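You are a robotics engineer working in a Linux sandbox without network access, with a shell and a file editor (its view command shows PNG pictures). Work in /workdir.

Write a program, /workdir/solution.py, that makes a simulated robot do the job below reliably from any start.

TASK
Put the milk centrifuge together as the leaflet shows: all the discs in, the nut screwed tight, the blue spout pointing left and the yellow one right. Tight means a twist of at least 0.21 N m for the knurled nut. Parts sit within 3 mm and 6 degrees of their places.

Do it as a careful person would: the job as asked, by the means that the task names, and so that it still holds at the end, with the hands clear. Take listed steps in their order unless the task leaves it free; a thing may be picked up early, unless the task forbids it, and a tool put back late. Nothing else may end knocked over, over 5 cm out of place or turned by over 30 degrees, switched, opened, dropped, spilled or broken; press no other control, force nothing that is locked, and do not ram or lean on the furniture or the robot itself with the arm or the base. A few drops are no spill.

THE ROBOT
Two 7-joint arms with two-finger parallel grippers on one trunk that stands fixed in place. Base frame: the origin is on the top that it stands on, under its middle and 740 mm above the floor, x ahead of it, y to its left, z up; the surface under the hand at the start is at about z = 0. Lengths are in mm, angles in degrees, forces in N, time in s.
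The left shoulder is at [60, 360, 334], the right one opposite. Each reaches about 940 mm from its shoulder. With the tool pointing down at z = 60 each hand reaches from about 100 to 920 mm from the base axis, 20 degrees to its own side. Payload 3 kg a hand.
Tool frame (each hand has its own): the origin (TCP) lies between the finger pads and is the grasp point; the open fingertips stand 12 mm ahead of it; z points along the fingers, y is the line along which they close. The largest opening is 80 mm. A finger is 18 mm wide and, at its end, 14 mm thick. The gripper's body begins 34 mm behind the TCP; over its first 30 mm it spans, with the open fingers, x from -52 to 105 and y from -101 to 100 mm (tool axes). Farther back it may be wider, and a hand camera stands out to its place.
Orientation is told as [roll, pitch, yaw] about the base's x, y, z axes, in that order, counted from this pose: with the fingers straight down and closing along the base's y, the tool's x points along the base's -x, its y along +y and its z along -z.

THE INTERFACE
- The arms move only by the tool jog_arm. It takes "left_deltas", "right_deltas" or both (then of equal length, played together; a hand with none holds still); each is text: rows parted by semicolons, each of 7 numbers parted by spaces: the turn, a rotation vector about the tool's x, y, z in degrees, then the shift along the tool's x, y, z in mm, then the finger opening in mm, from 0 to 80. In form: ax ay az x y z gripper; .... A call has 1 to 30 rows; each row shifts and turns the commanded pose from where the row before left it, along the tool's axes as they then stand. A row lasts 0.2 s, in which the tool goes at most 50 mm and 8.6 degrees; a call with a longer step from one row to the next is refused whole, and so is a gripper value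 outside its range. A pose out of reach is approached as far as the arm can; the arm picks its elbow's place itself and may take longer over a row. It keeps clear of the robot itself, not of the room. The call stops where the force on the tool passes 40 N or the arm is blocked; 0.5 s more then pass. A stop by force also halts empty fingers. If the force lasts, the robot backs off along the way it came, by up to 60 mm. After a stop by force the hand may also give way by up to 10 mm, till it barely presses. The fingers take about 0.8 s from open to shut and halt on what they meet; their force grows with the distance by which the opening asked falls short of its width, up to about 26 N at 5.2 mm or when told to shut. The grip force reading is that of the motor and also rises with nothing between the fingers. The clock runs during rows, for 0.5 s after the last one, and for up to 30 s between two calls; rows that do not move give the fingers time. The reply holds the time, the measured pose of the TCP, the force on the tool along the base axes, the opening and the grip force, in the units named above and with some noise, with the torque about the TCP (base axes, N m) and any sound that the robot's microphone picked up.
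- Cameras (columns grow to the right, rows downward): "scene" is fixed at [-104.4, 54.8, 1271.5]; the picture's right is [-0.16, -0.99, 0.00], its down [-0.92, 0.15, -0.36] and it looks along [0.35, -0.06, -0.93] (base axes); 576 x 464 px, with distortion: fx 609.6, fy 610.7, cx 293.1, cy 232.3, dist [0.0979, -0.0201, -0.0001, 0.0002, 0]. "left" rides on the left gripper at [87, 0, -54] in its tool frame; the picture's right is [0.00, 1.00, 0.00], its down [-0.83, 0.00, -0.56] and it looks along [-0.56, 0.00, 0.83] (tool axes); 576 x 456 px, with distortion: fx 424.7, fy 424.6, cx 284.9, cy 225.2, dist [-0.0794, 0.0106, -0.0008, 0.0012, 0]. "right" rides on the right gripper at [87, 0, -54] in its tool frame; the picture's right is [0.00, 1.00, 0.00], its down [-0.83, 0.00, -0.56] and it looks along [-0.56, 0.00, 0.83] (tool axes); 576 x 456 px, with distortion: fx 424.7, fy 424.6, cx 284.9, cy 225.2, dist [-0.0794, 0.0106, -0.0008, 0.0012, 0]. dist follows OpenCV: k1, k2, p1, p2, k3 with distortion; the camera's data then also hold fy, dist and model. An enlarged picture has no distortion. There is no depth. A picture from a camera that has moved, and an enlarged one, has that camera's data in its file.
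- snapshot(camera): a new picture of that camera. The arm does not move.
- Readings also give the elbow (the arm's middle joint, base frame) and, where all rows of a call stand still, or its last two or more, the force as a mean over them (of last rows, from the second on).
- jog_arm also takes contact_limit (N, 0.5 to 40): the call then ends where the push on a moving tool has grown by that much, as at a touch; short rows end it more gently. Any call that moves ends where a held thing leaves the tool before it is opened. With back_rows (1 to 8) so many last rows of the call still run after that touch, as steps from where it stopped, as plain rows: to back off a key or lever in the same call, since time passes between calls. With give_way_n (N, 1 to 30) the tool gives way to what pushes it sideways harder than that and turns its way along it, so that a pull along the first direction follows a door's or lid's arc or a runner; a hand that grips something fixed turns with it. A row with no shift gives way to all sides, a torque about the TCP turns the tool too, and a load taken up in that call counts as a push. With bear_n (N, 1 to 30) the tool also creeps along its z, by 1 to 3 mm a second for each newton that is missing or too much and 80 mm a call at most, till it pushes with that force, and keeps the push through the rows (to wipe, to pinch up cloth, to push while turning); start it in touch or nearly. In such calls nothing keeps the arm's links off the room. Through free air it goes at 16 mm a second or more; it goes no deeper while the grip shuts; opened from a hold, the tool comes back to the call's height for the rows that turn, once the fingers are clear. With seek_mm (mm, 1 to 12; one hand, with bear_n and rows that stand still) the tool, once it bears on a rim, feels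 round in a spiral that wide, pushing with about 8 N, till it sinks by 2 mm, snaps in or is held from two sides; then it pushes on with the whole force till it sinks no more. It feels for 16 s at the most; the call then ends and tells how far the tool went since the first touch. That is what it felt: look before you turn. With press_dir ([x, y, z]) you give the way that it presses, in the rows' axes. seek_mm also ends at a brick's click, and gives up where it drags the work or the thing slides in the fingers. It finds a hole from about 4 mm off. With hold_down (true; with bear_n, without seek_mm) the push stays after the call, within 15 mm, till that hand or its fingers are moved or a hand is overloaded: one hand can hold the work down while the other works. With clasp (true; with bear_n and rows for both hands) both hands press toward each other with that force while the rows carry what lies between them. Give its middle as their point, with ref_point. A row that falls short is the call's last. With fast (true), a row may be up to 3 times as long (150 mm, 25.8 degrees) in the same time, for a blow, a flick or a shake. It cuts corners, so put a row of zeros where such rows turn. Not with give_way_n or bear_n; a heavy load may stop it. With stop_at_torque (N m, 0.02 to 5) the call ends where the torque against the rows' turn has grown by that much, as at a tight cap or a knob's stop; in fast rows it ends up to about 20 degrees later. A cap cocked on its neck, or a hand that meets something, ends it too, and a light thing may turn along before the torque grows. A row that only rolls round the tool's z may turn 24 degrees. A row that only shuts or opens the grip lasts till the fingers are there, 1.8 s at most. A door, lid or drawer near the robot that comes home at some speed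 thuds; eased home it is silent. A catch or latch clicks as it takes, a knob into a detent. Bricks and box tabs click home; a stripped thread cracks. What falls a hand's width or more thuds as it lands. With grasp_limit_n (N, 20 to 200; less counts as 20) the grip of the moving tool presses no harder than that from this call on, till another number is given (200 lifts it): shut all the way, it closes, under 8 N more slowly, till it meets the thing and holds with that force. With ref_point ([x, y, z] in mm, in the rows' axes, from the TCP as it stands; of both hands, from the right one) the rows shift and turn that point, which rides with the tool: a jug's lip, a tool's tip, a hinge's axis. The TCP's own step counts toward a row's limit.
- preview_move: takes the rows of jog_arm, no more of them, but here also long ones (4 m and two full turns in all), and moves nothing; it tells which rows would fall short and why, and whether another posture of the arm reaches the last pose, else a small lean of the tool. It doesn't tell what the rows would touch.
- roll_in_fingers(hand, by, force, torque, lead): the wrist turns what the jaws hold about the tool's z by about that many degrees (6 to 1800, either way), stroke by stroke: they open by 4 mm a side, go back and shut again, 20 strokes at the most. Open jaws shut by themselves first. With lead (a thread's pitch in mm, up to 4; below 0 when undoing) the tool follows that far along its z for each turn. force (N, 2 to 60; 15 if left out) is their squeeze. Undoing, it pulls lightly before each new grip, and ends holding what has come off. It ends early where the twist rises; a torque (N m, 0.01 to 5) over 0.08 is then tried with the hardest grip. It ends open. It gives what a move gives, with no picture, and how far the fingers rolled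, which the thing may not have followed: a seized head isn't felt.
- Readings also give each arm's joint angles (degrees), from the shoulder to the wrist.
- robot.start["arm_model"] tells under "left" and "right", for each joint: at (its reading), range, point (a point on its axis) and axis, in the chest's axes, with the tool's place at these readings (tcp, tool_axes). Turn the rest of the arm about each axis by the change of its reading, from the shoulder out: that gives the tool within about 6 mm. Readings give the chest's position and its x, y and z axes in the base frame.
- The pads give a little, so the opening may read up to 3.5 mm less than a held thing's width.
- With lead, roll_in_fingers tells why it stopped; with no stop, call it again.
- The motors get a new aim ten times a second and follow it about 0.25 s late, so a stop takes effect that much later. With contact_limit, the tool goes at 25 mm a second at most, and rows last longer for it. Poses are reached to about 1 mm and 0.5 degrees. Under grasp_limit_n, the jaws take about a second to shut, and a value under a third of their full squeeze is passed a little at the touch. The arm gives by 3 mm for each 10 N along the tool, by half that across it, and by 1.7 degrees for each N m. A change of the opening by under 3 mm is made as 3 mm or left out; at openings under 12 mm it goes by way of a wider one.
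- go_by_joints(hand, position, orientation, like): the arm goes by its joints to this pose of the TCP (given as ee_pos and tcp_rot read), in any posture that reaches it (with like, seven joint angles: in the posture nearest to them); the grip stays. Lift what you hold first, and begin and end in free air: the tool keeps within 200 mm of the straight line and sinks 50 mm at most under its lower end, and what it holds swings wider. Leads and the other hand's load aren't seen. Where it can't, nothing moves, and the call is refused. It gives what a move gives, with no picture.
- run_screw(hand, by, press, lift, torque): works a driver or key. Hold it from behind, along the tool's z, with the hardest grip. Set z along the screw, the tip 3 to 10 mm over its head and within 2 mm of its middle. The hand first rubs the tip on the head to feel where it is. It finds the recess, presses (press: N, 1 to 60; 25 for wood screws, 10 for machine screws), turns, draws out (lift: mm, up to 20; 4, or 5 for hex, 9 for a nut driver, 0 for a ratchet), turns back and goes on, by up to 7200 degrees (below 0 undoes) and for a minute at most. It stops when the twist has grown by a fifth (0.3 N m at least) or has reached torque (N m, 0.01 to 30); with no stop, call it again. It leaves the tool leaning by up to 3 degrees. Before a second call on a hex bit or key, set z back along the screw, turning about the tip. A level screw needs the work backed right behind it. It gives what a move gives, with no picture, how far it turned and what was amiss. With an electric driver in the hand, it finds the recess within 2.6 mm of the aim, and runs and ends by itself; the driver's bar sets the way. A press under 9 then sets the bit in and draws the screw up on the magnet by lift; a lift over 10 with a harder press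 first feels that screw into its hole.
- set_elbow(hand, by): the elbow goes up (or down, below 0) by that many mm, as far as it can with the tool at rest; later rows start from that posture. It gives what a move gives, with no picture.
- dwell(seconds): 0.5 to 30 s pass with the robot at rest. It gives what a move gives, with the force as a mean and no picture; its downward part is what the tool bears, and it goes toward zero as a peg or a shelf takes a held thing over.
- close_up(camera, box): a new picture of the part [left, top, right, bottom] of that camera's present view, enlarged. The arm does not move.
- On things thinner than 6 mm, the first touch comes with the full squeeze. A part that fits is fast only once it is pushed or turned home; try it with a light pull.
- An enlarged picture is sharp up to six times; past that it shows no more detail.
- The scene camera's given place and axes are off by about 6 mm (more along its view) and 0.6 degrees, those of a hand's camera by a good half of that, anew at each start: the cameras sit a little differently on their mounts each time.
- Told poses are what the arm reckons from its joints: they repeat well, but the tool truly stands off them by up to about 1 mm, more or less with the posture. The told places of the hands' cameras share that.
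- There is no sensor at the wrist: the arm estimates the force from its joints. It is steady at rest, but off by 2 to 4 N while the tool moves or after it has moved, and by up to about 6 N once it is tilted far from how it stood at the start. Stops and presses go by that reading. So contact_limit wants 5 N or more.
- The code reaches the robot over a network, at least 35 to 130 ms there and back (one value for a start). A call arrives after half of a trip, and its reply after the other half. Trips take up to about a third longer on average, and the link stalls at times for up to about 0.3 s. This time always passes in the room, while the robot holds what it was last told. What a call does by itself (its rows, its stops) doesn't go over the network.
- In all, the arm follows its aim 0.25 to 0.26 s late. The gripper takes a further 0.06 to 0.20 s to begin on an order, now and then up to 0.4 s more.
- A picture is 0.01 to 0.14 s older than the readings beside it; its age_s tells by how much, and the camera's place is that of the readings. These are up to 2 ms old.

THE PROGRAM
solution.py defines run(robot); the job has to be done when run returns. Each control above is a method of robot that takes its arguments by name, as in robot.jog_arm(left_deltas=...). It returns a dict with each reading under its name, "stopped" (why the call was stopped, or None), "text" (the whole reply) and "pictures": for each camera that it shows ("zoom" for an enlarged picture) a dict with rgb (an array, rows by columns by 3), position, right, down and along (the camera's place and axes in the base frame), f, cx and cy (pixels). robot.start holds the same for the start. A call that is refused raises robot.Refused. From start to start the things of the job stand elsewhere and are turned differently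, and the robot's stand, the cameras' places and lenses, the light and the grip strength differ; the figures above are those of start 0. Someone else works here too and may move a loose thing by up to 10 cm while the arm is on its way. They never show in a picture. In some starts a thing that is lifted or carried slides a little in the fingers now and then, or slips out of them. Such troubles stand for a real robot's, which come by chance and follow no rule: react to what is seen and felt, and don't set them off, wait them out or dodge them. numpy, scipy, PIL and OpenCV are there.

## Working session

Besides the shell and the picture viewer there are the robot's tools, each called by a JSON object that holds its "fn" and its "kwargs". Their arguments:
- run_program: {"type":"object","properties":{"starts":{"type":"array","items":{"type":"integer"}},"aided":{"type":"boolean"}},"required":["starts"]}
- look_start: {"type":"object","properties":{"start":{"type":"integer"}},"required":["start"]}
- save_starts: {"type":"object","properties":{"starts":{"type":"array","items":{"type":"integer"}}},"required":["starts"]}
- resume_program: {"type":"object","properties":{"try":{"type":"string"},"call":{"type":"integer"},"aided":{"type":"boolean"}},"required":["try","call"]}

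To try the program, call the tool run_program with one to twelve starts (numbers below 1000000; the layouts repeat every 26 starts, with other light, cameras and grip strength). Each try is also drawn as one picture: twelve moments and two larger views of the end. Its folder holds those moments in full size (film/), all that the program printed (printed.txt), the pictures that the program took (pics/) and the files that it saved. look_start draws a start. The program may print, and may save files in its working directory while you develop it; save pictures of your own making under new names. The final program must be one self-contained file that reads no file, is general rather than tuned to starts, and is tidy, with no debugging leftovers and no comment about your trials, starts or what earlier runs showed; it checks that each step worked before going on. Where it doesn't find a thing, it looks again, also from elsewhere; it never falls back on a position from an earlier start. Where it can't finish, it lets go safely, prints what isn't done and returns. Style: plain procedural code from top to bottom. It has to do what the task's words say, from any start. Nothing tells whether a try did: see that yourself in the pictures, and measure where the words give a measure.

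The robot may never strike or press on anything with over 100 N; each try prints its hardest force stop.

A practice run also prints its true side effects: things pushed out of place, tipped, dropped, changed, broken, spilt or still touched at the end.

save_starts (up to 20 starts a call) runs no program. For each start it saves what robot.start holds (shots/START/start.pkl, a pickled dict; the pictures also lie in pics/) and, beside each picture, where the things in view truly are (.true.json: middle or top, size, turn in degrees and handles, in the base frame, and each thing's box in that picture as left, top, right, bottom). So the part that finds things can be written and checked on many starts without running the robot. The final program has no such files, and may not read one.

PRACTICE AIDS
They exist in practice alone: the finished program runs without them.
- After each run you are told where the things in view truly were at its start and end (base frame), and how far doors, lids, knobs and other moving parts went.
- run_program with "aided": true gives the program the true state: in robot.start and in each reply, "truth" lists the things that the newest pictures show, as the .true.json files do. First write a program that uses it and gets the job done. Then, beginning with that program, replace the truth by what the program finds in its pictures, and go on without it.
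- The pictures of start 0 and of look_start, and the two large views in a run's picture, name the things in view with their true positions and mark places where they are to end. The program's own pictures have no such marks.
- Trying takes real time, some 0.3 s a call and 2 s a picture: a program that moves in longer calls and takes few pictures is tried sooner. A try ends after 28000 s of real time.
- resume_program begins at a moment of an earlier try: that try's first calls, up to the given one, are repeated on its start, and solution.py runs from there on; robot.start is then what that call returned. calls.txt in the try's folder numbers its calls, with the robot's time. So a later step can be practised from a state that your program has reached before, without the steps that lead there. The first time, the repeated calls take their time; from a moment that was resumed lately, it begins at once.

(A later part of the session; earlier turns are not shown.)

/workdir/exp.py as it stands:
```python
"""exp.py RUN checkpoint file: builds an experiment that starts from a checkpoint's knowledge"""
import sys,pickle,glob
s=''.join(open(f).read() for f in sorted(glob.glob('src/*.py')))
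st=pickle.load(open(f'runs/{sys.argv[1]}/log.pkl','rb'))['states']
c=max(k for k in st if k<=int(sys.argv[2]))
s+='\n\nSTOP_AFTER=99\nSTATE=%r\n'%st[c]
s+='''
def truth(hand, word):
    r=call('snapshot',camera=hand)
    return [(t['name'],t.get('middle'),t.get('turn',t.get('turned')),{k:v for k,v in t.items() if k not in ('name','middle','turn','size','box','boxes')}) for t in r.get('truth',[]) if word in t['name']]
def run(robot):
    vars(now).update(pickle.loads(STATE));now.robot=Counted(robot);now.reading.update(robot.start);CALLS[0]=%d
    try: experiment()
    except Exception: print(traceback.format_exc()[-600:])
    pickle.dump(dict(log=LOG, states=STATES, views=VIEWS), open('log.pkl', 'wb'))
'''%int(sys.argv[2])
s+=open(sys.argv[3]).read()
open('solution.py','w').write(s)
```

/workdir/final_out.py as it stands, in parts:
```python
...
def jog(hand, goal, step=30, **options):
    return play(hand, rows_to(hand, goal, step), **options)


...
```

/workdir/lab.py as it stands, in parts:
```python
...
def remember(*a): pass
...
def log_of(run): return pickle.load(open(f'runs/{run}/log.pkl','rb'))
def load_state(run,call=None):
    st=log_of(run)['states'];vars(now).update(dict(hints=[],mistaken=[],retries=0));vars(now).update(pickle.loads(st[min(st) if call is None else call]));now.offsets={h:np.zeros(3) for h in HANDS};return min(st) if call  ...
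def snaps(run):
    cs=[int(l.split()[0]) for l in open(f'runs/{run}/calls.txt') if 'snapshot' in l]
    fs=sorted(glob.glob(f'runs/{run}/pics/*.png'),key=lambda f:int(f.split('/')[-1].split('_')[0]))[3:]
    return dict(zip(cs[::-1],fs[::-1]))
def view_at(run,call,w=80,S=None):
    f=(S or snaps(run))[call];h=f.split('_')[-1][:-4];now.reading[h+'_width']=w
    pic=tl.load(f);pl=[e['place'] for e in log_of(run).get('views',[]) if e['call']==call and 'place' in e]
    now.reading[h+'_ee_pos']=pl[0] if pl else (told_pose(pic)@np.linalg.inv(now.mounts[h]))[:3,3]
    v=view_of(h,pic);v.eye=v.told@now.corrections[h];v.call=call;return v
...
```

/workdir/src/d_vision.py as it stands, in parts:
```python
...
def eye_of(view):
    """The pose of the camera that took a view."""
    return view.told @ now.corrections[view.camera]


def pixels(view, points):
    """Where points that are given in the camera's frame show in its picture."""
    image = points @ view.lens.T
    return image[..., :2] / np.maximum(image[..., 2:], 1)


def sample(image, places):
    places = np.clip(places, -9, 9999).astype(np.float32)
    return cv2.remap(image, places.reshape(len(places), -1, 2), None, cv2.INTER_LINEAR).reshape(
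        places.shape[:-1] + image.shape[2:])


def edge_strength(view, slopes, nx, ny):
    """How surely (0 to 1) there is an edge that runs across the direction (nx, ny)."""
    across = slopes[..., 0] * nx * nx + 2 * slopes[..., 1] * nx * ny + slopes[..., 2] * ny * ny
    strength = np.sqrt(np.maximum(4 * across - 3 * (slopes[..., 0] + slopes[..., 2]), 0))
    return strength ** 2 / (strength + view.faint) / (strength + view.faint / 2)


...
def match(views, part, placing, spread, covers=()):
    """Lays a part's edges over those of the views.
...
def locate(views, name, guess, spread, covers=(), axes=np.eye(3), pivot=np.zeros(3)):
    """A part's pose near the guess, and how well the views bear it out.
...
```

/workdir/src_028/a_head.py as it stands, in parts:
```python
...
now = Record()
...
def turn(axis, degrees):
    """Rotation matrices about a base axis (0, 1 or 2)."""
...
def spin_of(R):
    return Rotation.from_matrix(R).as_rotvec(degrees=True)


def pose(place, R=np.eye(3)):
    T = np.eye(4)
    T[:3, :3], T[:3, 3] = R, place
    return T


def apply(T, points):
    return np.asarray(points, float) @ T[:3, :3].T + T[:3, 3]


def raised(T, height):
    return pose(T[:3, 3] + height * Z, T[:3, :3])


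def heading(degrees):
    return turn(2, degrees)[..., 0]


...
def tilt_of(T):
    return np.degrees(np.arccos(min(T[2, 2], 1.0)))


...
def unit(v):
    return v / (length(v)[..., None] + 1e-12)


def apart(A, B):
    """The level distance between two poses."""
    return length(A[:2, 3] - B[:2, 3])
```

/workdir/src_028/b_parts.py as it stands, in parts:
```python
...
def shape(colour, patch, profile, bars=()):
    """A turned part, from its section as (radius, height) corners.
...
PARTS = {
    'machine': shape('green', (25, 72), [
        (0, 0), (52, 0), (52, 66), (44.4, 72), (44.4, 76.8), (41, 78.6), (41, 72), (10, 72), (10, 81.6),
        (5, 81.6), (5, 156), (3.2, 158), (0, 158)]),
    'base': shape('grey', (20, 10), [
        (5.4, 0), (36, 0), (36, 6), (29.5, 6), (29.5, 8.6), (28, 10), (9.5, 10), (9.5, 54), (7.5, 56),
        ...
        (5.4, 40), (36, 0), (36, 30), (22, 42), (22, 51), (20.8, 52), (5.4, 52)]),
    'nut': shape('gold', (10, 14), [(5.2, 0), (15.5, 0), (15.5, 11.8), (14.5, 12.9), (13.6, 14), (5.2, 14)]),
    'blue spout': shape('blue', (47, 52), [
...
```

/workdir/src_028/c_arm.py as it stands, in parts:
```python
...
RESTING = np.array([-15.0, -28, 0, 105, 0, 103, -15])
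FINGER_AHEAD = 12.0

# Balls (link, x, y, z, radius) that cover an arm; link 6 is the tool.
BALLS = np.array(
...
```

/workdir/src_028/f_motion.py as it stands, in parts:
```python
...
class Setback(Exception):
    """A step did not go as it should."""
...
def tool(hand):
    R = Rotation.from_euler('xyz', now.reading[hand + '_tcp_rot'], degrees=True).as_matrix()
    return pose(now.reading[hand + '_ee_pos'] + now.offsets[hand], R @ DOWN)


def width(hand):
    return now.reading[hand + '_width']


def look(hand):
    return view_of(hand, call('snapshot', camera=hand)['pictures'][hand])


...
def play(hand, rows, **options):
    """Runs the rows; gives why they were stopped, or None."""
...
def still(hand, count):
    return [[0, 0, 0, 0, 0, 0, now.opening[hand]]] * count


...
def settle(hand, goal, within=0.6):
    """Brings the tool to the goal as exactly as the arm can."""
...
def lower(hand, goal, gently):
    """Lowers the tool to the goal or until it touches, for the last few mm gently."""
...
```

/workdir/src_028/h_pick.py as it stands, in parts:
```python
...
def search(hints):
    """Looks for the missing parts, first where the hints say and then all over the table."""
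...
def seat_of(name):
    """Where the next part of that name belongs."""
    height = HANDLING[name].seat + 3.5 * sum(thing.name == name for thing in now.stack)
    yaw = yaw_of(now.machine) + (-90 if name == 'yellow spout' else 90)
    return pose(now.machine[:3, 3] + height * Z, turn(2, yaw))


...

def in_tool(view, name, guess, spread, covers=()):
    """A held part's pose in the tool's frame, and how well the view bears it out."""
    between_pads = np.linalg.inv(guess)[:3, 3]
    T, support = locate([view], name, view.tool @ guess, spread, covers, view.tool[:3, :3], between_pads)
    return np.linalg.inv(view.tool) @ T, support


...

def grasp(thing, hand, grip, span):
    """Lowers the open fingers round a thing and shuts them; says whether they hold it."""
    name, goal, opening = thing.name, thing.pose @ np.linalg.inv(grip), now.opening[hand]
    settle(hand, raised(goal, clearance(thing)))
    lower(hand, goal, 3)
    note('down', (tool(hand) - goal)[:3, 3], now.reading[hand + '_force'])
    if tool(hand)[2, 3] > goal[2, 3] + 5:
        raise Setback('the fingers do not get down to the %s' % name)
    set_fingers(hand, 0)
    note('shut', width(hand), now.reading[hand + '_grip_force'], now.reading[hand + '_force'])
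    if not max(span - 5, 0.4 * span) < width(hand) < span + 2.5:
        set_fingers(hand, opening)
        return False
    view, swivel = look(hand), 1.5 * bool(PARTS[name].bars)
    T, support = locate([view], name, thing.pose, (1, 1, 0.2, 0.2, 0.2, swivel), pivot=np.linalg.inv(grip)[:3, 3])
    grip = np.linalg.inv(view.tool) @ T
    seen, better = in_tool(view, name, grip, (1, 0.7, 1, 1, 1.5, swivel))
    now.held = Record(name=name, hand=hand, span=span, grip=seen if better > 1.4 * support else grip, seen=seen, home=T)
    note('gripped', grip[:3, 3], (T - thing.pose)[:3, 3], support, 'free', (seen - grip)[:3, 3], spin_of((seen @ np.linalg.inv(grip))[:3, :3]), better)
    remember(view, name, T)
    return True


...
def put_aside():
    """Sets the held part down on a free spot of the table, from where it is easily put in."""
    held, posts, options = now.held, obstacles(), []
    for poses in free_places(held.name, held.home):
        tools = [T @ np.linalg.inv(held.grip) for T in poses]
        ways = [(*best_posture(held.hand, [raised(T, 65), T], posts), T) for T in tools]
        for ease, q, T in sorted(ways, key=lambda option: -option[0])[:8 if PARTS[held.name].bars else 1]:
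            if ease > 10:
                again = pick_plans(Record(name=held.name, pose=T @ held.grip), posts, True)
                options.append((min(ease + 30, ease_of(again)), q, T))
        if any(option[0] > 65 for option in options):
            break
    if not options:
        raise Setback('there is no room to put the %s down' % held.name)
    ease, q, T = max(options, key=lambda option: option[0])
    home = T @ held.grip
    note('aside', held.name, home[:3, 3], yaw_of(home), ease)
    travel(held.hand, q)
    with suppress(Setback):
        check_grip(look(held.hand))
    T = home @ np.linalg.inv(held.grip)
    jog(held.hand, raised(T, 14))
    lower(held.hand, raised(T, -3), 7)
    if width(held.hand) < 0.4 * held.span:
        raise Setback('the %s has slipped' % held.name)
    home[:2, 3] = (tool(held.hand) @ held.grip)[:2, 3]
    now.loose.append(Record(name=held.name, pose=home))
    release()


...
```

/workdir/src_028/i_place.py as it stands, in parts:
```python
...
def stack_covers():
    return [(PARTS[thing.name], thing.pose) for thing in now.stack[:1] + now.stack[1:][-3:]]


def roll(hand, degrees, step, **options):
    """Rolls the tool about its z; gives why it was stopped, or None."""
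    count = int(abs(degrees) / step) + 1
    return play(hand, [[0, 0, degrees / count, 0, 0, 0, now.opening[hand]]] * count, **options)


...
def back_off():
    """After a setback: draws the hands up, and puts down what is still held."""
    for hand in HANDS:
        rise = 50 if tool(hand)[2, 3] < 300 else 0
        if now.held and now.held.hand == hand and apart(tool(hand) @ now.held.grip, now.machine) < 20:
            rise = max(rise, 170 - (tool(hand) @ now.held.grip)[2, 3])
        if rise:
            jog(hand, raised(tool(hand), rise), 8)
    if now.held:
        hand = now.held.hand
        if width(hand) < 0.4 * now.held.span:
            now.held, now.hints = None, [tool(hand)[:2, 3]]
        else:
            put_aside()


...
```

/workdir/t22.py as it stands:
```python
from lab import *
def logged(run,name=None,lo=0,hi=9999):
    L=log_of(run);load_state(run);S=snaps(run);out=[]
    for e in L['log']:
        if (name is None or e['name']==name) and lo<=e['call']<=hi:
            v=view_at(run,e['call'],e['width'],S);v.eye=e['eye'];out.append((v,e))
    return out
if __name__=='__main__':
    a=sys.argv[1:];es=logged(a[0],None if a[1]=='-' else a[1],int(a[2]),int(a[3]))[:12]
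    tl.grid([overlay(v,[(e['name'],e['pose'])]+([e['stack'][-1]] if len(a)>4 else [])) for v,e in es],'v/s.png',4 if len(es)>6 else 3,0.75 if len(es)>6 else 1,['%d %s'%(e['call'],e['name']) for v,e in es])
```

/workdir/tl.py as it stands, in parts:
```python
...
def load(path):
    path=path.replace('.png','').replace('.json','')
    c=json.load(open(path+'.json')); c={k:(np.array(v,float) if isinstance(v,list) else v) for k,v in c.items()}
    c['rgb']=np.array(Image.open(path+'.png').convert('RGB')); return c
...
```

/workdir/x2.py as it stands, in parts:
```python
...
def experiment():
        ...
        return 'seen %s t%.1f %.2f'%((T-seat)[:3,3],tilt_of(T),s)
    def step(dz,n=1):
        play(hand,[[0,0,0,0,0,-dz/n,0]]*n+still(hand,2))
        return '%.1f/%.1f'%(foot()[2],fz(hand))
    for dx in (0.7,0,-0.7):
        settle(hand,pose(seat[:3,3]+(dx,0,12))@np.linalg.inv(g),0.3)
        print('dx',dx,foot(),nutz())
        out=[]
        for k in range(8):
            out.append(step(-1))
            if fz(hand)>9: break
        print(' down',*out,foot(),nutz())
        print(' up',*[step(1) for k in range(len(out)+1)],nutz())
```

```bash
cd /workdir; python3 - <<'E'
p='src/h_pick.py';s=open(p).read()
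a=s.index("def in_tool(");b=s.index("def grasp(")
s=s[:a]+'''def empty(hand):
    return width(hand) < 0.5


def in_tool(view, name, guess, spread, covers=()):
    """A held part's pose in the tool's frame, and how well the view bears it out.

    The spread is given level along the pads, across them and downward; it turns about the pads.
    """
    across = view.tool[:3, 1]
    along = unit(np.cross(Z, across))
    axes = np.column_stack([along, across, np.cross(along, across)])
    T, support = locate([view], name, view.tool @ guess, spread, covers, axes, apply(np.linalg.inv(guess), PADS))
    return np.linalg.inv(view.tool) @ T, support


def check_grip(view, covers=()):
    """Follows how the held part has slid or tipped in the fingers since they shut on it."""
    held = now.held
    spread = (0.7, 0.7, 3, 1.5, 4, 2 * bool(PARTS[held.name].bars))
    _, support = in_tool(view, held.name, held.seen, (0.1, 0.1, 0.1, 0.1, 0.1, 0), covers)
    slid, better = in_tool(view, held.name, held.seen, spread, covers)
    if max(support, better) < 0.75 * held.support:
        slides = [pose(-slide * view.tool[2, :3]) for slide in (6, 12, 18)]
        tips = [pose(PADS, turn(1, tip)) @ pose(-PADS) for tip in (-24, -16, -8, 8, 16, 24)]
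        fits = [in_tool(view, held.name, move @ held.seen, spread, covers) for move in slides + tips]
        far, best = max(fits, key=lambda fit: fit[1])
        if best > 1.2 * max(support, better) + 0.03:
            slid, better = far, best
    note('in hand', held.name, 'same', support, 'slid', better, (slid - held.seen)[:3, 3], spin_of((slid @ np.linalg.inv(held.seen))[:3, :3]), width(held.hand), 'of', held.support)
    remember(view, held.name, view.tool @ slid)
    if empty(held.hand) or max(support, better) < min(0.17, 0.5 * held.support - 0.03):
        raise Setback('the %s has slipped' % held.name)
    if better > 1.15 * support + 0.02:
        held.grip, held.seen = slid @ np.linalg.inv(held.seen) @ held.grip, slid


'''+s[b:]
s=s.replace("if not max(span - 5, 0.4 * span) < width(hand) < span + 2.5:","if empty(hand) or not span - 5 < width(hand) < span + 2.5:")
s=s.replace("""    now.held = Record(name=name, hand=hand, span=span, grip=seen if better > 1.4 * support else grip, seen=seen, home=T)
""","""    now.held = Record(name=name, hand=hand, span=span, home=T, seen=seen, support=better,
                      grip=seen if better > 1.4 * support else grip)
""")
s=s.replace("    if width(held.hand) < 0.4 * held.span:\n","    if empty(held.hand):\n")
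open(p,'w').write(s)
p='src/i_place.py';s=open(p).read()
s=s.replace("if width(hand) < 0.4 * now.held.span:","if empty(hand):")
open(p,'w').write(s)
p='src/c_arm.py';s=open(p).read()
s=s.replace("FINGER_AHEAD = 12.0\n","FINGER_AHEAD = 12.0\nPADS = 7 * Z  # where the pads bear on a part, in the tool's frame\n")
open(p,'w').write(s)
E
cat > t40.py <<'E'
"""replays the in-hand checks of logged runs with the present code"""
from lab import *
import re,lab
last=[]
def note(*a): last[:]=a
lab.note=note
only=os.environ.get('ONLY')
for run in sys.argv[1:]:
    L=log_of(run);load_state(run);S=snaps(run);E={}
    for e in L['log']: E.setdefault(e['call'],[]).append(e)
    for l in open(f'runs/{run}/notes.txt'):
        m=re.match(r'(\d+)\|\d+\|\d+ (gripped|in hand)',l)
        if not m: continue
        c=int(m[1]);e=E[c][0];name=e['name']
        if only and only not in name: continue
        v=view_at(run,c,e['width'],S);v.eye=e['eye'];v.tool=e['tool'];h=e['camera']
        now.stack=[Record(name=n,pose=T) for n,T in e['stack']]
        if m[2]=='gripped':
            grip=np.linalg.inv(v.tool)@e['pose'];sw=1.5*bool(PARTS[name].bars)
            seen,better=in_tool(v,name,grip,(1,0.7,1,1,1.5,sw))
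            now.held=Record(name=name,hand=h,seen=seen,grip=grip,support=better)
            continue
        before=now.held.seen;t='';cov=stack_covers() if apart(e['pose'],now.machine)<20 else ()
        try: check_grip(v,cov)
        except Setback: t='SLIPPED'
        o=re.search(r'same (\S+) slid (\S+) (.*)',l);old=float(o[2])>1.15*float(o[1])+0.02
        if t or now.held.seen is not before or old or last[3]<0.75*now.held.support:
            print(run[1:].replace('_start','/'),c,name[:6],'%.2f: %.2f %.2f'%(now.held.support,last[3],last[5]),'*' if now.held.seen is not before else ' ',re.sub(' +',' ',str(last[6])+str(last[7])),t,'| old',o[1],o[2],re.sub(' +',' ',o[3]) if old else '',flush=True)
E
R=$(cd runs; ls -d 02[345]* | grep -v 025_start6); A=$(echo $R | cut -d' ' -f1-8); B=$(echo $R | cut -d' ' -f9-); (OMP_NUM_THREADS=1 python3 t40.py $A > /tmp/a.txt 2>&1 & OMP_NUM_THREADS=1 python3 t40.py $B > /tmp/b.txt 2>&1; wait); cat /tmp/a.txt /tmp/b.txt | cut -c1-150
```

```text
23/12 96 ring 0.42: 0.42 0.51 * [-0.9 -0.4 1.1][1.6 1. 1.4]  | old 0.42 0.51 [-0.8 -0.4 0.9] [ 2.3 1.1 -0. ] 4.20
23/12 360 disc 0.57: 0.10 0.56 * [0.4 0.1 0.2][-1. 13.8 -0.4]  | old 0.10 0.56 [0.3 0.1 0.2] [-1.1 13.7 -0. ] 55.50
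23/12 366 disc 0.57: 0.08 0.52 * [-0.9 -0.1 -1. ][ 0.8 -13.9 0.1]  | old 0.08 0.51 [-0.7 -0.1 -1. ] [ 0.8 -13.7 -0. ] 55.30
23/12 743 tap 0.59: 0.28 0.74 * [-3. 0.4 5.3][-0.2 1.8 -0. ]  | old 0.29 0.74 [-3. 0.4 5.4] [-0.3 1.8 -0.1] 6.80
23/12 803 tap 0.36: 0.36 0.51 * [-0.6 -0.1 0.3][-0.6 -0.5 -1.3]  | old 0.36 0.50 [-0.8 -0.1 0.4] [-0.7 -0.5 -1.4] 43.10
23/9 58 base 0.49: 0.34 0.34   [-0.2 -0. 0. ][ 0.1 -0.1 0. ]  | old 0.34 0.34 
23/9 60 base 0.49: 0.34 0.34   [-0.2 0. 0.1][ 0.1 -0.1 0. ]  | old 0.34 0.34 
23/9 576 blue s 0.74: 0.62 0.77 * [-1.2 0.5 1.3][-0.1 0.2 -0.2]  | old 0.63 0.77 [-1.4 0.6 1.9] [-0.2 0.4 -0.3] 21.00
23/9 578 blue s 0.74: 0.54 0.69 * [ 1.1 0.2 -0.1][-0.1 0.3 -0.1]  | old 0.52 0.70 [ 1.4 0. -1.1] [-0. -0. -0.] 21.00
24/13 59 base 0.57: 0.38 0.38   [-0.1 0. 0.1][-0.1 -0. -0. ]  | old 0.38 0.38 
24/13 61 base 0.57: 0.38 0.37   [-0.1 0. 0. ][-0. -0.1 -0. ]  | old 0.38 0.37 
24/13 334 disc 0.73: 0.45 0.52   [-0.2 -0. 0.4][0. 1.3 0. ]  | old 0.44 0.51 
24/13 336 disc 0.73: 0.48 0.53   [-0.1 -0. 0.5][0. 1.4 0. ]  | old 0.47 0.53 
24/13 430 nut 0.51: 0.07 0.42 * [ 0.5 -0. 2.5][-0.1 0.4 -0. ]  | old 0.12 0.42 [ 1.1 -0. 2.1] [-0.1 0.7 0. ] 28.10
24/3 62 base 0.42: 0.31 0.31   [-0. -0. 0.1][0.1 0.1 0. ]  | old 0.31 0.31 
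24/3 65 base 0.42: 0.30 0.30   [-0.1 -0.1 0.2][ 0.2 0.1 -0. ]  | old 0.30 0.30 
24/3 67 base 0.42: 0.29 0.30   [-0.2 -0.1 0.2][ 0.3 -0.1 0. ]  | old 0.29 0.30 
24/3 98 ring 0.43: 0.42 0.53 * [-0.7 0.4 0.7][-1.3 -0. -1.2]  | old 0.50 0.53 
24/3 283 disc 0.57: 0.36 0.38   [-0.2 0. 0.1][-0.1 -0.4 0. ]  | old 0.36 0.38 
24/3 285 disc 0.57: 0.41 0.42   [-0.2 0. 0.1][-0.2 -0.3 0. ]  | old 0.41 0.42 
24/3 352 disc 0.50: 0.35 0.36   [-0.3 -0. 0.2][ 0. -0.2 -0. ]  | old 0.35 0.36 
24/3 385 brass  0.49: 0.34 0.37   [-0.3 -0. 0.1][ 0.1 -0.6 -0. ]  | old 0.34 0.37 
24/3 685 float 0.63: 0.43 0.53 * [-0.5 0. 0.5][ 0. 0.3 -0. ]  | old 0.42 0.53 [-0.6 0. 0.5] [0. 0.2 0. ] 47.70
24/3 687 float 0.63: 0.47 0.47   [ 0.1 0. -0.1][-0. -0.2 0. ]  | old 0.46 0.47 
24/3 748 tap 0.59: 0.30 0.34   [ 0.2 0.1 -0.4][0.5 0.4 0. ]  | old 0.30 0.35 
24/7 128 ring 0.54: 0.42 0.57 * [ 0.3 -0.2 1.2][0.6 2.1 0.6]  | old 0.44 0.56 [ 0.2 -0.2 1.2] [1.1 2.2 0. ] 4.40
24/7 325 disc 0.56: 0.08 0.54 * [ 0. 0.1 -0.3][-0.2 2.6 -0. ]  | old 0.08 0.54 [ 0. 0.1 -0.3] [-0.2 2.6 -0. ] 55.20
24/7 675 yellow 0.51: 0.24 0.48 * [-0.1 0.5 0.8][-0.7 0.4 -0.9]  | old 0.24 0.48 [-0.1 0.5 0.8] [-0.8 0.4 -0.5] 3.10
24/7 773 tank 0.50: 0.36 0.36   [-0.1 0. 0.2][-0. 0.1 -0. ]  | old 0.36 0.36 
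24/7 806 tap 0.63: 0.26 0.67 * [-0.7 0.5 4.9][-0.4 -0.5 0.1]  | old 0.26 0.67 [-0.7 0.5 4.9] [-0.4 -0.5 0.1] 43.10
25/0 61 base 0.51: 0.38 0.38   [-0.1 0. -0. ][ 0. -0.1 -0. ]  | old 0.38 0.38 
25/0 93 ring 0.51: 0.52 0.60   [-0.5 0.3 0.7][-1.5 0.2 -1.3]  | old 0.49 0.59 [-0.5 0.3 0.7] [-2.3 -0.2 -0. ] 4.70
25/0 750 tap 0.53: 0.39 0.39   [-0. -0. -0.][ 0.1 0.4 -0. ]  | old 0.38 0.40 
25/14 342 disc 0.61: 0.43 0.44   [-0.2 -0. 0.2][ 0.1 -0.2 0. ]  | old 0.43 0.44 
25/14 748 tap 0.55: 0.39 0.44   [-0. -0.1 0. ][ 0.6 0.1 -0. ]  | old 0.39 0.44 
25/15 99 ring 0.46: 0.51 0.61 * [-1.1 0.4 1.3][-2.6 0.3 -2.3]  | old 0.49 0.60 [-0.8 0.3 0.9] [-3.2 0.7 -0. ] 4.40
25/15 195 disc 0.53: 0.39 0.45   [-0.3 0.1 0. ][-0.2 -0.6 0. ]  | old 0.39 0.45 
25/15 366 disc 0.50: 0.05 0.41 * [ 0.6 -0.1 -0.6][-1.6 18.3 -0.3]  | old 0.05 0.08 [ 1.5 0.3 -0.6] [-0.7 0.5 0. ] 56.50
25/15 370 disc 0.50: 0.34 0.40   [-0.2 0. 0.2][-0.5 -0.5 -0. ]  | old 0.04 0.09 [-0.2 0.8 0.7] [-0.5 -0. -0. ] 55.60
25/15 494 nut 0.44: 0.27 0.35 * [-0.5 0.1 0.7][-0.1 5.4 -0. ]  | old 0.27 0.32 
25/15 496 nut 0.44: 0.35 0.36   [-0.4 0. 0.2][ 0. -0.2 0. ]  | old 0.27 0.34 [-5. 0.2 1.9] [-0.7 -4.5 -0. ] 28.90
25/16 90 ring 0.49: 0.18 0.58 * [-0.7 -0.3 -0.8][ 1.7 -3.1 1.6]  | old 0.19 0.57 [-0.6 -0.2 -0.9] [ 2.7 -3.2 -0. ] 4.50
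25/16 115 cone 0.53: 0.02 0.57 * [ 0.2 -0.1 20. ][-0. -0.1 0. ]  | old 0.02 0.05 [-5.7 0. -2.6] [-0.1 -5.4 -0. ] 24.80
25/16 215 disc 0.45: 0.06 0.49 * [ 0.2 -0. 2.8][-0.4 -4.8 0. ]  | old 0.06 0.49 [ 0.2 -0. 2.8] [-0.4 -4.7 0. ] 55.00
25/16 371 disc 0.50: 0.23 0.59 * [ 0.1 -0.1 0.3][0.7 6. 0.2]  | old 0.23 0.59 [ 0. -0.1 0.3] [ 0.7 6. -0. ] 55.50
25/16 440 hood 0.62: 0.07 0.64 * [-0.6 -0.2 3.6][ 0.2 -0.4 0. ]  | old 0.07 0.64 [-0.6 -0.2 3.6] [ 0.2 -0.4 -0. ] 42.50
25/16 687 float 0.56: 0.35 0.52 * [-1.2 -0.1 0.4][ 0.2 0.1 -0. ]  | old 0.34 0.52 [-1.3 -0.1 0.5] [ 0.2 -0. 0. ] 47.80
25/16 745 tap 0.56: 0.36 0.38   [-0.1 -0. 0. ][ 0.2 0.3 -0. ]  | old 0.36 0.39 
25/17 382 brass  0.57: 0.03 0.57 * [ 0. -0.1 7.1][ 0.1 -0.1 -0. ]  | old 0.03 0.60 [ 0. -0.1 7.1] [ 0.1 -0.1 0. ] 33.80
25/17 731 tap 0.50: 0.08 0.52 * [-0.4 0.5 11.2][-0.5 -0.1 0.5]  | old 0.08 0.48 [-0.6 0.5 11.5] [-0.4 0.5 0.5] 12.90
25/17 733 tap 0.50: 0.50 0.60 * [-1.1 -0. 1.3][ 0.1 -0.9 -0.4]  | old 0.48 0.60 [-1. -0. 1.] [ 0.1 -1.5 -0.4] 12.90
25/18 119 ring 0.39: 0.33 0.44 * [-0.6 -0.2 0.7][ 2.2 -0.9 1.9]  | old 0.33 0.39 
25/18 244 disc 0.56: 0.41 0.41   [-0.1 -0. -0.1][ 0.2 -0.3 -0. ]  | old 0.41 0.41 
25/18 309 disc 0.51: 0.38 0.39   [-0. 0.1 0.1][-0.3 0.2 0. ]  | old 0.39 0.39 
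25/18 498 nut 0.31: 0.23 0.25   [-0.1 -0.1 -0.1][ 0.2 -0.8 -0. ]  | old 0.23 0.24 
25/18 671 yellow 0.50: 0.44 0.60 * [-1.3 0.3 4.8][1.5 1.7 2.2]  | old 0.44 0.61 [-1.3 0.3 4.8] [1.5 1.7 1. ] 2.60
25/19 59 base 0.51: 0.37 0.36   [-0.1 0. 0. ][-0. -0. -0.]  | old 0.37 0.37 
25/19 61 base 0.51: 0.36 0.36   [-0.1 0. 0. ][-0.1 -0. -0. ]  | old 0.36 0.36 
25/19 93 ring 0.41: 0.42 0.53 * [-0.6 0.5 1. ][-1.5 0.2 -1.4]  | old 0.38 0.52 [-0.5 0.5 0.9] [-2.5 -0.2 -0. ] 4.30
25/19 416 hood 0.55: 0.11 0.55 * [-0.4 -0. 5.2][0. 1.8 0. ]  | old 0.11 0.55 [-0.4 -0. 5.2] [ 0. 1.8 -0. ] 42.00
25/19 622 yellow 0.56: 0.10 0.58 * [-1.7 -0.2 3.7][ 0.6 -2. 0.8]  | old 0.09 0.59 [-1.7 -0.3 3.7] [ 0.6 -2. 0.2] 1.30
25/2 59 base 0.53: 0.38 0.38   [-0.1 0. 0.1][-0. 0. 0.]  | old 0.38 0.37 
25/2 61 base 0.53: 0.39 0.39   [-0.1 0. 0.1][-0. -0. -0.]  | old 0.39 0.39 
25/2 103 ring 0.52: 0.48 0.57   [-0.7 -0.5 0.9][1.8 0.5 1.6]  | old 0.47 0.58 [-0.6 -0.5 0.8] [2.5 0.3 0. ] 4.50
25/2 170 disc 0.41: 0.05 0.46 * [ 0.6 0. -0.3][-1.6 16.3 -0.3]  | old 0.05 0.14 [-1.4 -0.1 -1.9] [-0.1 10. -0. ] 56.50
25/2 173 disc 0.41: 0.41 0.41   [ 0. 0. -0.][ 0. 0.1 -0. ]  | old 0.05 0.40 [ 0.6 0. -0.3] [-1.5 16.3 -0. ] 56.50
25/2 763 tap 0.44: 0.25 0.36 * [-0.7 -0.4 2.1][ 0.5 -0.1 1.3]  | old 0.26 0.37 [-0.9 -0.4 2.7] [ 0.5 0.6 -0. ] 13.30
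25/4 60 base 0.52: 0.39 0.38   [-0. -0. 0.][0. 0. 0.]  | old 0.39 0.38 
25/4 738 tap 0.60: 0.36 0.38   [-0.2 0. 0.3][-0.3 0.2 0. ]  | old 0.36 0.37 
25/5 333 disc 0.66: 0.05 0.64 * [ 1.3 0.1 -0.9][-0.3 14.6 -0.2]  | old 0.06 0.68 [ 1.2 0.1 -1. ] [-0.4 14.4 -0. ] 55.70
25/5 341 disc 0.66: 0.08 0.60 * [-2.5 -0.1 -2.1][ -1.3 -19.2 -0.1]  | old 0.08 0.58 [-2.9 -0.1 -1.4] [ -1. -18. 0.] 55.00
25/8 720 tap 0.56: 0.39 0.41   [-0.2 -0. 0.2][-0.2 0.3 0. ]  | old 0.39 0.43 
```

```bash
cd /workdir; cat > t41.py <<'E'
from t22 import *
ims=[]
for run,lo,hi in (('025_start15',488,496),('025_start0',438,446)):
    es=logged(run,'nut',lo,hi)
    for v,e in es[:4]:
        T=es[0][1]['pose'];g=np.linalg.inv(es[0][1]['tool'])@T
        u=pixels(v,apply(np.linalg.inv(eye_of(v))@e['tool']@g,[(0,0,7)]))[0].astype(int)
        im=np.clip(v.rgb,0,255).astype(np.uint8)[u[1]-65:u[1]+65,u[0]-85:u[0]+85]
        ims.append(cv2.resize(im,None,fx=2.6,fy=2.6,interpolation=cv2.INTER_CUBIC))
Image.fromarray(np.vstack([np.hstack(ims[:4]),np.hstack(ims[4:])])).save('v/s.png')
E
python3 t41.py
```

```text
(no output)
```

View /workdir/v/s.png

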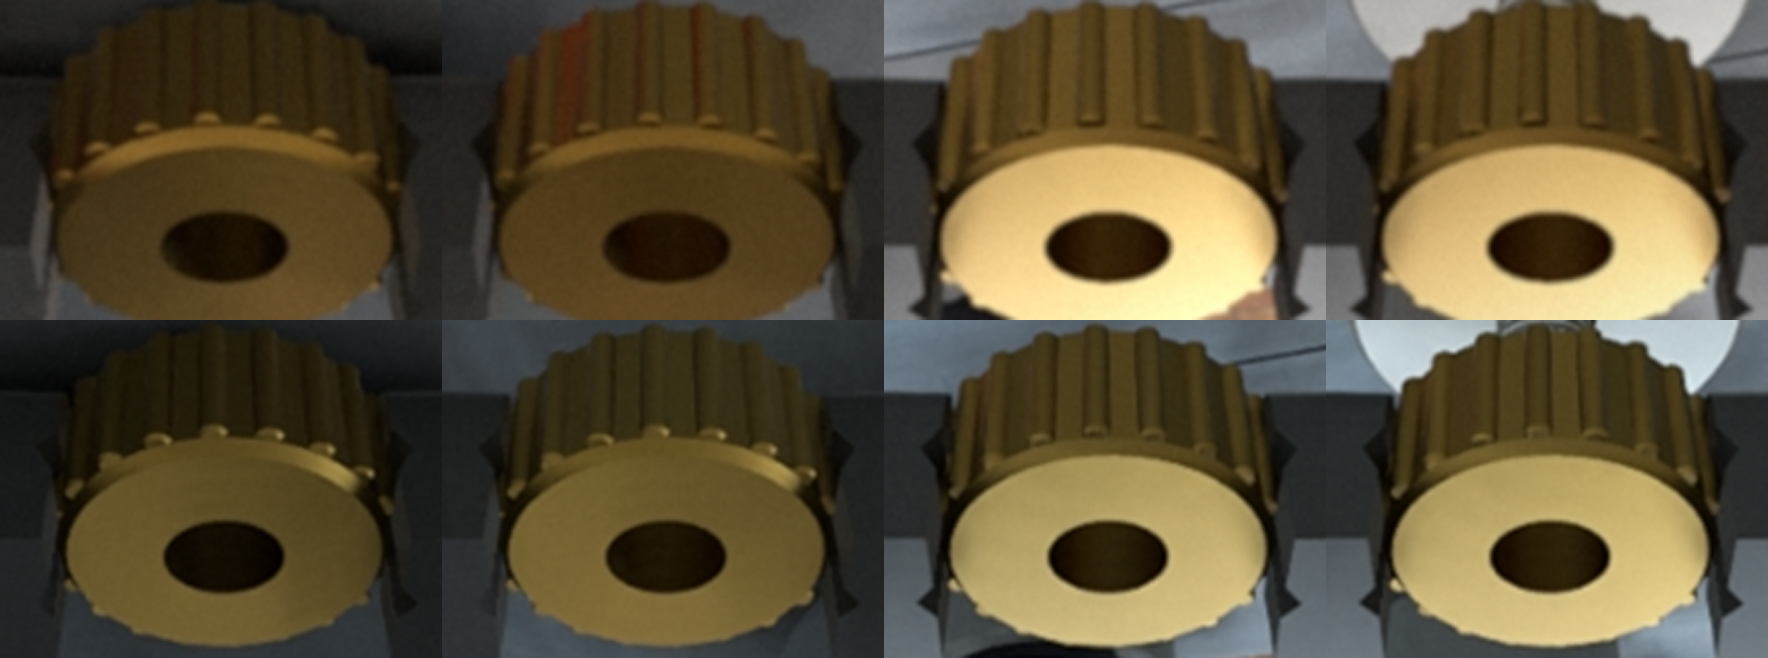

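```bash
cd /workdir; cat > t42.py <<'E'
from t22 import *
D=[]
for d in sorted(glob.glob('runs/02[345]*/log.pkl')):
    run=d.split('/')[1]
    for v,e in logged(run,'nut'):
        if e['pose'][2,3]>140 and e['width']>35: kind='stroke'
        elif e['held']: kind='grip' if e['pose'][2,3]<3 else 'hand'
        else: kind='table'
        u=pixels(v,apply(np.linalg.inv(v.eye)@e['pose'],[(0,0,7)]))[0].astype(int);lo=np.maximum(u-110,0);hi=u+110
        for k in ('rgb','slopes','free'): setattr(v,k,getattr(v,k)[lo[1]:hi[1],lo[0]:hi[0]].copy())
        v.rgb=np.clip(v.rgb,0,255).astype(np.uint8)
        v.lens=v.lens.copy();v.lens[:2,2]-=lo;v.tool=e['tool']
        D.append((run,kind,vars(v),e))
pickle.dump(D,open('nut.pkl','wb'));print(len(D))
E
python3 t42.py; cat > t43.py <<'E'
from lab import *
D=[(r,k,Record(**v),e) for r,k,v,e in pickle.load(open('nut.pkl','rb'))]
rs=np.arange(3,18.01,0.1);zs=np.arange(-2,16.01,0.1)
maps=[]
for kind,angs in (('grip',np.arange(-50,51,4)),('grip',np.arange(130,231,4)),('table',np.arange(-50,51,4)),('table',np.arange(130,231,4))):
  M=0;n=0
  for run,k,v,e in D:
    if k!=kind: continue
    T=e['pose'].copy();T[2,3]=0;Tc=np.linalg.inv(v.eye)@T;eye=np.linalg.inv(Tc)[:3,3];a0=np.degrees(np.arctan2(eye[1],eye[0]))
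    P=rs[None,:,None,None]*heading(a0+angs)[None,None]+zs[:,None,None,None]*Z
    u=pixels(v,apply(Tc,P));u2=pixels(v,apply(Tc,P+0.1*heading(a0+angs+90)));d=unit(u2-u)
    s=edge_strength(v,sample(v.slopes,u.reshape(len(zs),-1,2)).reshape(u.shape[:-1]+(3,)),d[...,1],-d[...,0])
    M=M+s.mean(2);n+=1
  im=cv2.resize(np.uint8(np.clip(M/n*300,0,255))[::-1],None,fx=3,fy=3);im=cv2.cvtColor(im,cv2.COLOR_GRAY2RGB)
  for r,z in PARTS['nut'].profile: cv2.circle(im,(int((r-3)*30+1),int((16-z)*30+1)),3,(255,0,255),-1)
  maps.append(im)
Image.fromarray(np.hstack(maps)).save('v/s.png')
E
python3 t43.py
```

```text
285
```

View /workdir/v/s.png

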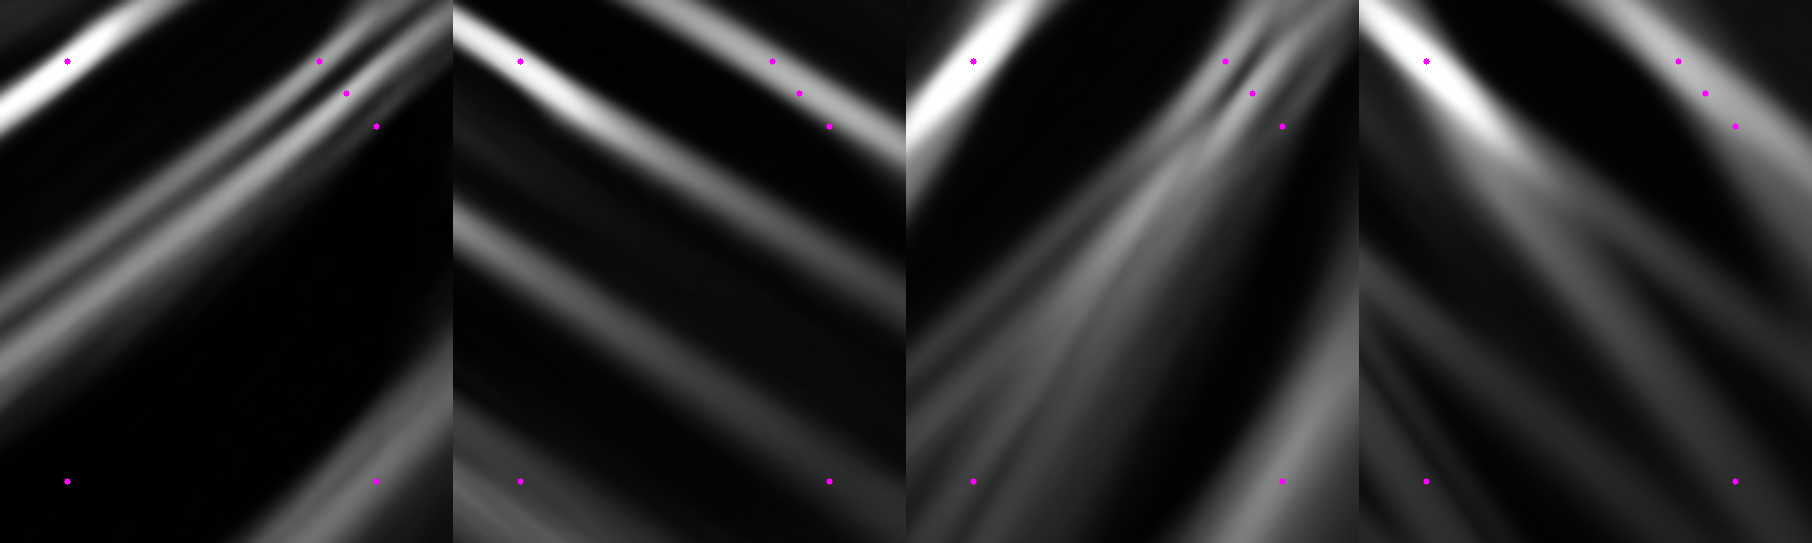

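```bash
cd /workdir; cat > t44.py <<'E'
from lab import *
import lab
load_state('025_start0')
D=[(r,k,Record(**v),e) for r,k,v,e in pickle.load(open('nut.pkl','rb'))]
V={'old':PARTS['nut'].profile,
'a':[(5.2,0),(15.5,0),(14.6,12.9),(13.7,14),(5.2,14)],
'b':[(5.2,0),(15.5,0),(14.6,12.9),(13.7,14),(5.3,14),(5.1,13.9)],
'c':[(5.2,0),(15.6,0),(15.6,10),(13.75,14),(5.3,14),(5.1,13.9)],
'd':[(5.2,0),(15.6,0),(13.75,14),(5.3,14),(5.1,13.9)],
'e':[(5.2,0),(15.6,0),(13.75,14),(5.2,14)],
}
for key in sys.argv[1:]:
    PARTS['nut']=shape('gold',(10,14),V[key]);res=[];fr=[];tab=[]
    for run,k,v,e in D:
        if k=='table':
            T,s=locate([v],'nut',e['pose'],(1,1,1,1.5,1.5,0),pivot=7*Z);tab.append((T[2,3],tilt_of(T),s))
        if k=='grip':
            T,s=locate([v],'nut',pose([*e['pose'][:2,3],0]),(1,1,0.2,0.2,0.2,0));grip=np.linalg.inv(v.tool)@T
            seen,sup=in_tool(v,'nut',grip,(1,0.7,1,1,1.5,0));fr.append([*(seen-grip)[:3,3],spin_of((seen@np.linalg.inv(grip))[:3,:3])[1],sup]);prev=seen
        if k=='hand':
            _,same=in_tool(v,'nut',seen,(.1,.1,.1,.1,.1,0))
            fits=[in_tool(v,'nut',pose(PADS,turn(1,t))@pose(-PADS)@seen,(0.7,0.7,3,1.5,4,0)) for t in (0,-8,8)]
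            T,s=max(fits,key=lambda f:f[1]);tip=spin_of((T@np.linalg.inv(seen))[:3,:3])[1]
            res.append((same/sup,s/same,tip))
            if s>1.12*same or abs(tip)>2.5: print('   ',run,e['call'],'%.2f %.2f %.2f tip %.1f'%(sup,same,s,tip),(T-seen)[:3,3])
    np.set_printoptions(precision=2)
    res=np.array(res);print(key,'free',np.mean(fr,0),np.std(fr,0),'tip rms',np.sqrt((res[:,2]**2).mean()),'table',np.mean(tab,0),np.std(tab,0),np.min(tab,0)[2])
E
(OMP_NUM_THREADS=1 python3 t44.py old a b > /tmp/a.txt 2>&1 & OMP_NUM_THREADS=1 python3 t44.py c d e > /tmp/b.txt 2>&1; wait); cat /tmp/a.txt /tmp/b.txt
```

```text
    024_start13 430 0.52 0.09 0.44 tip 0.4 [0.5 0.  2.5]
    024_start13 432 0.52 0.05 0.45 tip 0.3 [ 0.4 -0.   2.5]
    025_start15 494 0.44 0.27 0.35 tip 5.4 [-0.5  0.   0.7]
    025_start15 496 0.44 0.27 0.35 tip 5.6 [-0.5  0.1  0.7]
old free [-0.55  0.    0.31 -0.25  0.44] [0.41 0.04 0.23 0.24 0.05] tip rms 1.0745523677404003 table [-0.02  0.41  0.36] [0.25 0.21 0.03] 0.28874847292900085
    024_start13 430 0.55 0.01 0.44 tip 0.5 [0.63 0.   2.43]
    024_start13 432 0.55 0.02 0.47 tip 0.3 [0.32 0.01 2.6 ]
a free [-0.52  0.    0.33 -0.09  0.49] [0.34 0.04 0.19 0.2  0.05] tip rms 0.34840381670153014 table [-0.37  0.48  0.4 ] [0.23 0.2  0.04] 0.30367881059646606
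    024_start13 430 0.54 0.02 0.47 tip 0.3 [0.14 0.06 2.7 ]
    024_start13 432 0.54 0.02 0.49 tip 0.4 [0.26 0.05 2.64]
b free [-0.41 -0.01  0.27 -0.05  0.51] [0.33 0.03 0.19 0.21 0.03] tip rms 0.3326928388097913 table [-0.32  0.47  0.44] [0.23 0.18 0.03] 0.3322376012802124
    024_start13 430 0.51 0.02 0.47 tip 0.4 [0.4 0.1 2.5]
    024_start13 432 0.51 0.03 0.49 tip 0.3 [0.3 0.1 2.6]
c free [-0.55 -0.    0.36  0.02  0.5 ] [0.38 0.04 0.21 0.2  0.03] tip rms 0.30540762499528823 table [-0.45  0.57  0.43] [0.26 0.31 0.03] 0.35261157155036926
    024_start13 430 0.58 0.03 0.53 tip 0.4 [0.45 0.07 2.53]
    024_start13 432 0.58 0.02 0.56 tip 0.3 [0.26 0.06 2.64]
d free [-0.58 -0.    0.37 -0.02  0.57] [0.44 0.04 0.25 0.22 0.03] tip rms 0.26399318978139696 table [-0.66  0.46  0.49] [0.27 0.3  0.04] 0.37201711535453796
    024_start13 430 0.60 0.04 0.53 tip 0.4 [0.57 0.05 2.44]
    024_start13 432 0.60 0.03 0.56 tip 0.3 [0.35 0.05 2.56]
e free [-0.74  0.    0.46 -0.13  0.57] [0.65 0.04 0.37 0.31 0.05] tip rms 0.2822625854902166 table [-0.74  0.51  0.45] [0.28 0.28 0.04] 0.3442475497722626
```

```bash
cd /workdir; python3 - <<'E'
p='src/b_parts.py';s=open(p).read()
s=s.replace("[(5.2, 0), (15.5, 0), (15.5, 11.8), (14.5, 12.9), (13.6, 14), (5.2, 14)]","[(5.2, 0), (15.5, 0), (14.6, 12.9), (13.65, 14), (5.3, 14), (5.1, 13.9)]")
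open(p,'w').write(s)
E
cat > x4.py <<'E'
def fz(hand):
    return round(now.reading[hand+'_force'][2],1)
def experiment():
    hand='right'; now.opening[hand]=0; seat=seat_of('nut')
    R=tool(hand)[:3,:3]
    g=pose((-0.2,-0.3,14.2),R.T)
    now.held=Record(name='nut',hand=hand,span=32,grip=g,seen=g,support=0.5)
    def foot(): return (tool(hand)@g)[:3,3]-seat[:3,3]
    def nutz():
        v=look(hand);T,s=max((in_tool(v,'nut',pose(PADS,turn(1,t))@pose(-PADS)@g,(0.7,0.7,2,1.5,4,0),stack_covers()) for t in (-10,0,10)),key=lambda r:r[1]);T=v.tool@T
        return 'seen %s t%.1f %.2f'%((T-seat)[:3,3],tilt_of(T),s)
    def at(dx,dy,z): return pose(seat[:3,3]+(dx,dy,z))@np.linalg.inv(g)
    def pull():
        a=tool(hand);s=jog(hand,raised(a,7),0.7,contact_limit=8)
        return 'pull %.1f %s %s'%((tool(hand)-a)[2,3],fz(hand),(s or '')[:110])
    for deg in (0,30,90,220):
        settle(hand,at(0.9,0.1,15),0.3);lower(hand,at(0.9,0.1,6),4);print('low',foot(),fz(hand),nutz())
        if deg: jog(hand,raised(tool(hand),-1));roll(hand,deg,22)
        a=foot()[2];print(' turned',deg,foot(),fz(hand),pull(),nutz())
        if foot()[2]<a+3: break
        roll(hand,-deg,22) if deg else 0
    print(pull(),nutz())
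E
python3 exp.py 025_start0 446 x4.py
```

```text
(no output)
```

{"fn": "resume_program", "kwargs": {"try": "025_start0", "call": 446}}

```text
start 0: the program ran to its end; ended at 568 s after 11 calls; force stops 0; side effects: skimmer nut is still touched; picture: runs/029_start0/film.png
truly, at the start (base frame, mm): bowl base middle [509.0, 10.0, 28.0], turned 114.0 degrees; rubber ring middle [609.0, 452.0, 4.0], turned 42.0 degrees; feed cone middle [534.0, 328.0, 24.0], turned -1.0 degrees; cone disc middle [215.0, 288.0, 7.0], turned 165.0 degrees; cone disc middle [299.0, 231.0, 25.0], turned -90.0 degrees; cone disc middle [299.0, 149.0, 25.0], turned -90.0 degrees; cone disc middle [259.0, 22.0, 11.0], turned 141.0 degrees; cone disc middle [381.0, 313.0, 25.0], turned -90.0 degrees; cone disc middle [381.0, 231.0, 25.0], turned -90.0 degrees; cone disc middle [381.0, 149.0, 25.0], turned -90.0 degrees; brass top disc middle [397.0, -3.0, 11.0], turned -42.0 degrees; bowl hood middle [558.0, 218.0, 26.0], turned -132.0 degrees; skim milk spout middle [207.0, -313.0, 26.0], turned -69.0 degrees; cream spout middle [205.0, -540.0, 19.0], turned -143.0 degrees; float chamber middle [445.0, -184.0, 21.0], turned -143.0 degrees; red float middle [616.0, -504.0, 8.0], turned 138.0 degrees
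truly, at the end (base frame, mm): bowl base middle [310.0, -100.0, 110.0], turned 90.0 degrees; rubber ring middle [310.0, -100.0, 92.0], turned -11.0 degrees; bowl hood middle [310.0, -100.0, 122.0], turned 168.0 degrees; skim milk spout middle [207.0, -313.0, 26.0], turned -69.0 degrees; cream spout middle [205.0, -540.0, 19.0], turned -143.0 degrees; red float middle [616.0, -504.0, 8.0], turned 138.0 degrees; milk bowl middle [476.0, -425.0, 36.0], turned -85.0 degrees; tap plug middle [605.0, -368.0, 41.0], turned 60.0 degrees; knurled nut middle [310.0, -100.0, 170.0], turned 44.0 degrees; draining board middle [340.0, 190.0, 18.0], turned -90.0 degrees; tap holder middle [545.0, -300.0, 11.0], turned -90.0 degrees; leaflet middle [689.0, -114.0, 133.0], turned -90.0 degrees
low [1.5 0.6 9.5] 0.5 seen [1.  0.6 8.3] t0.3 0.50
 turned 0 [1.5 0.6 9.5] 0.5 pull 0.0 0.2 stopped in row 4 (right hand): the force on the tool changed by as much as was asked; the commanded pose now l seen [1.  0.6 8.3] t0.4 0.50
pull 6.5 -0.9  seen [ 0.7  0.2 15. ] t0.3 0.51
```

```bash
cd /workdir; python3 - <<'E'
s=open('x4.py').read()
a=s.index("    def pull():")
s=s[:a]+'''    def step(dz,n=1):
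        play(hand,[[0,0,0,0,0,-dz/n,0]]*n+still(hand,2))
        return '%.1f/%.1f'%(foot()[2],fz(hand))
    def pull():
        a=foot()[2];out=[]
        for k in range(8):
            out.append(step(1))
            if fz(hand)<-9 or foot()[2]>a+3: break
        return ' '.join(out)
    for deg in (0,30,90,220):
        settle(hand,at(0.9,0.1,15),0.3);lower(hand,at(0.9,0.1,6),4);print('low',foot(),fz(hand),nutz())
        if deg==0: print(now.reading['stopped'], open('notes.txt').read()[-100:])
        if deg: jog(hand,raised(tool(hand),-1));roll(hand,deg,22)
        a=foot()[2];print(' turned',deg,foot(),fz(hand),pull(),nutz())
        if foot()[2]<a+3: break
        roll(hand,-deg,22) if deg else 0
'''
open('x4.py','w').write(s)
E
python3 exp.py 025_start0 446 x4.py
```

```text
(no output)
```

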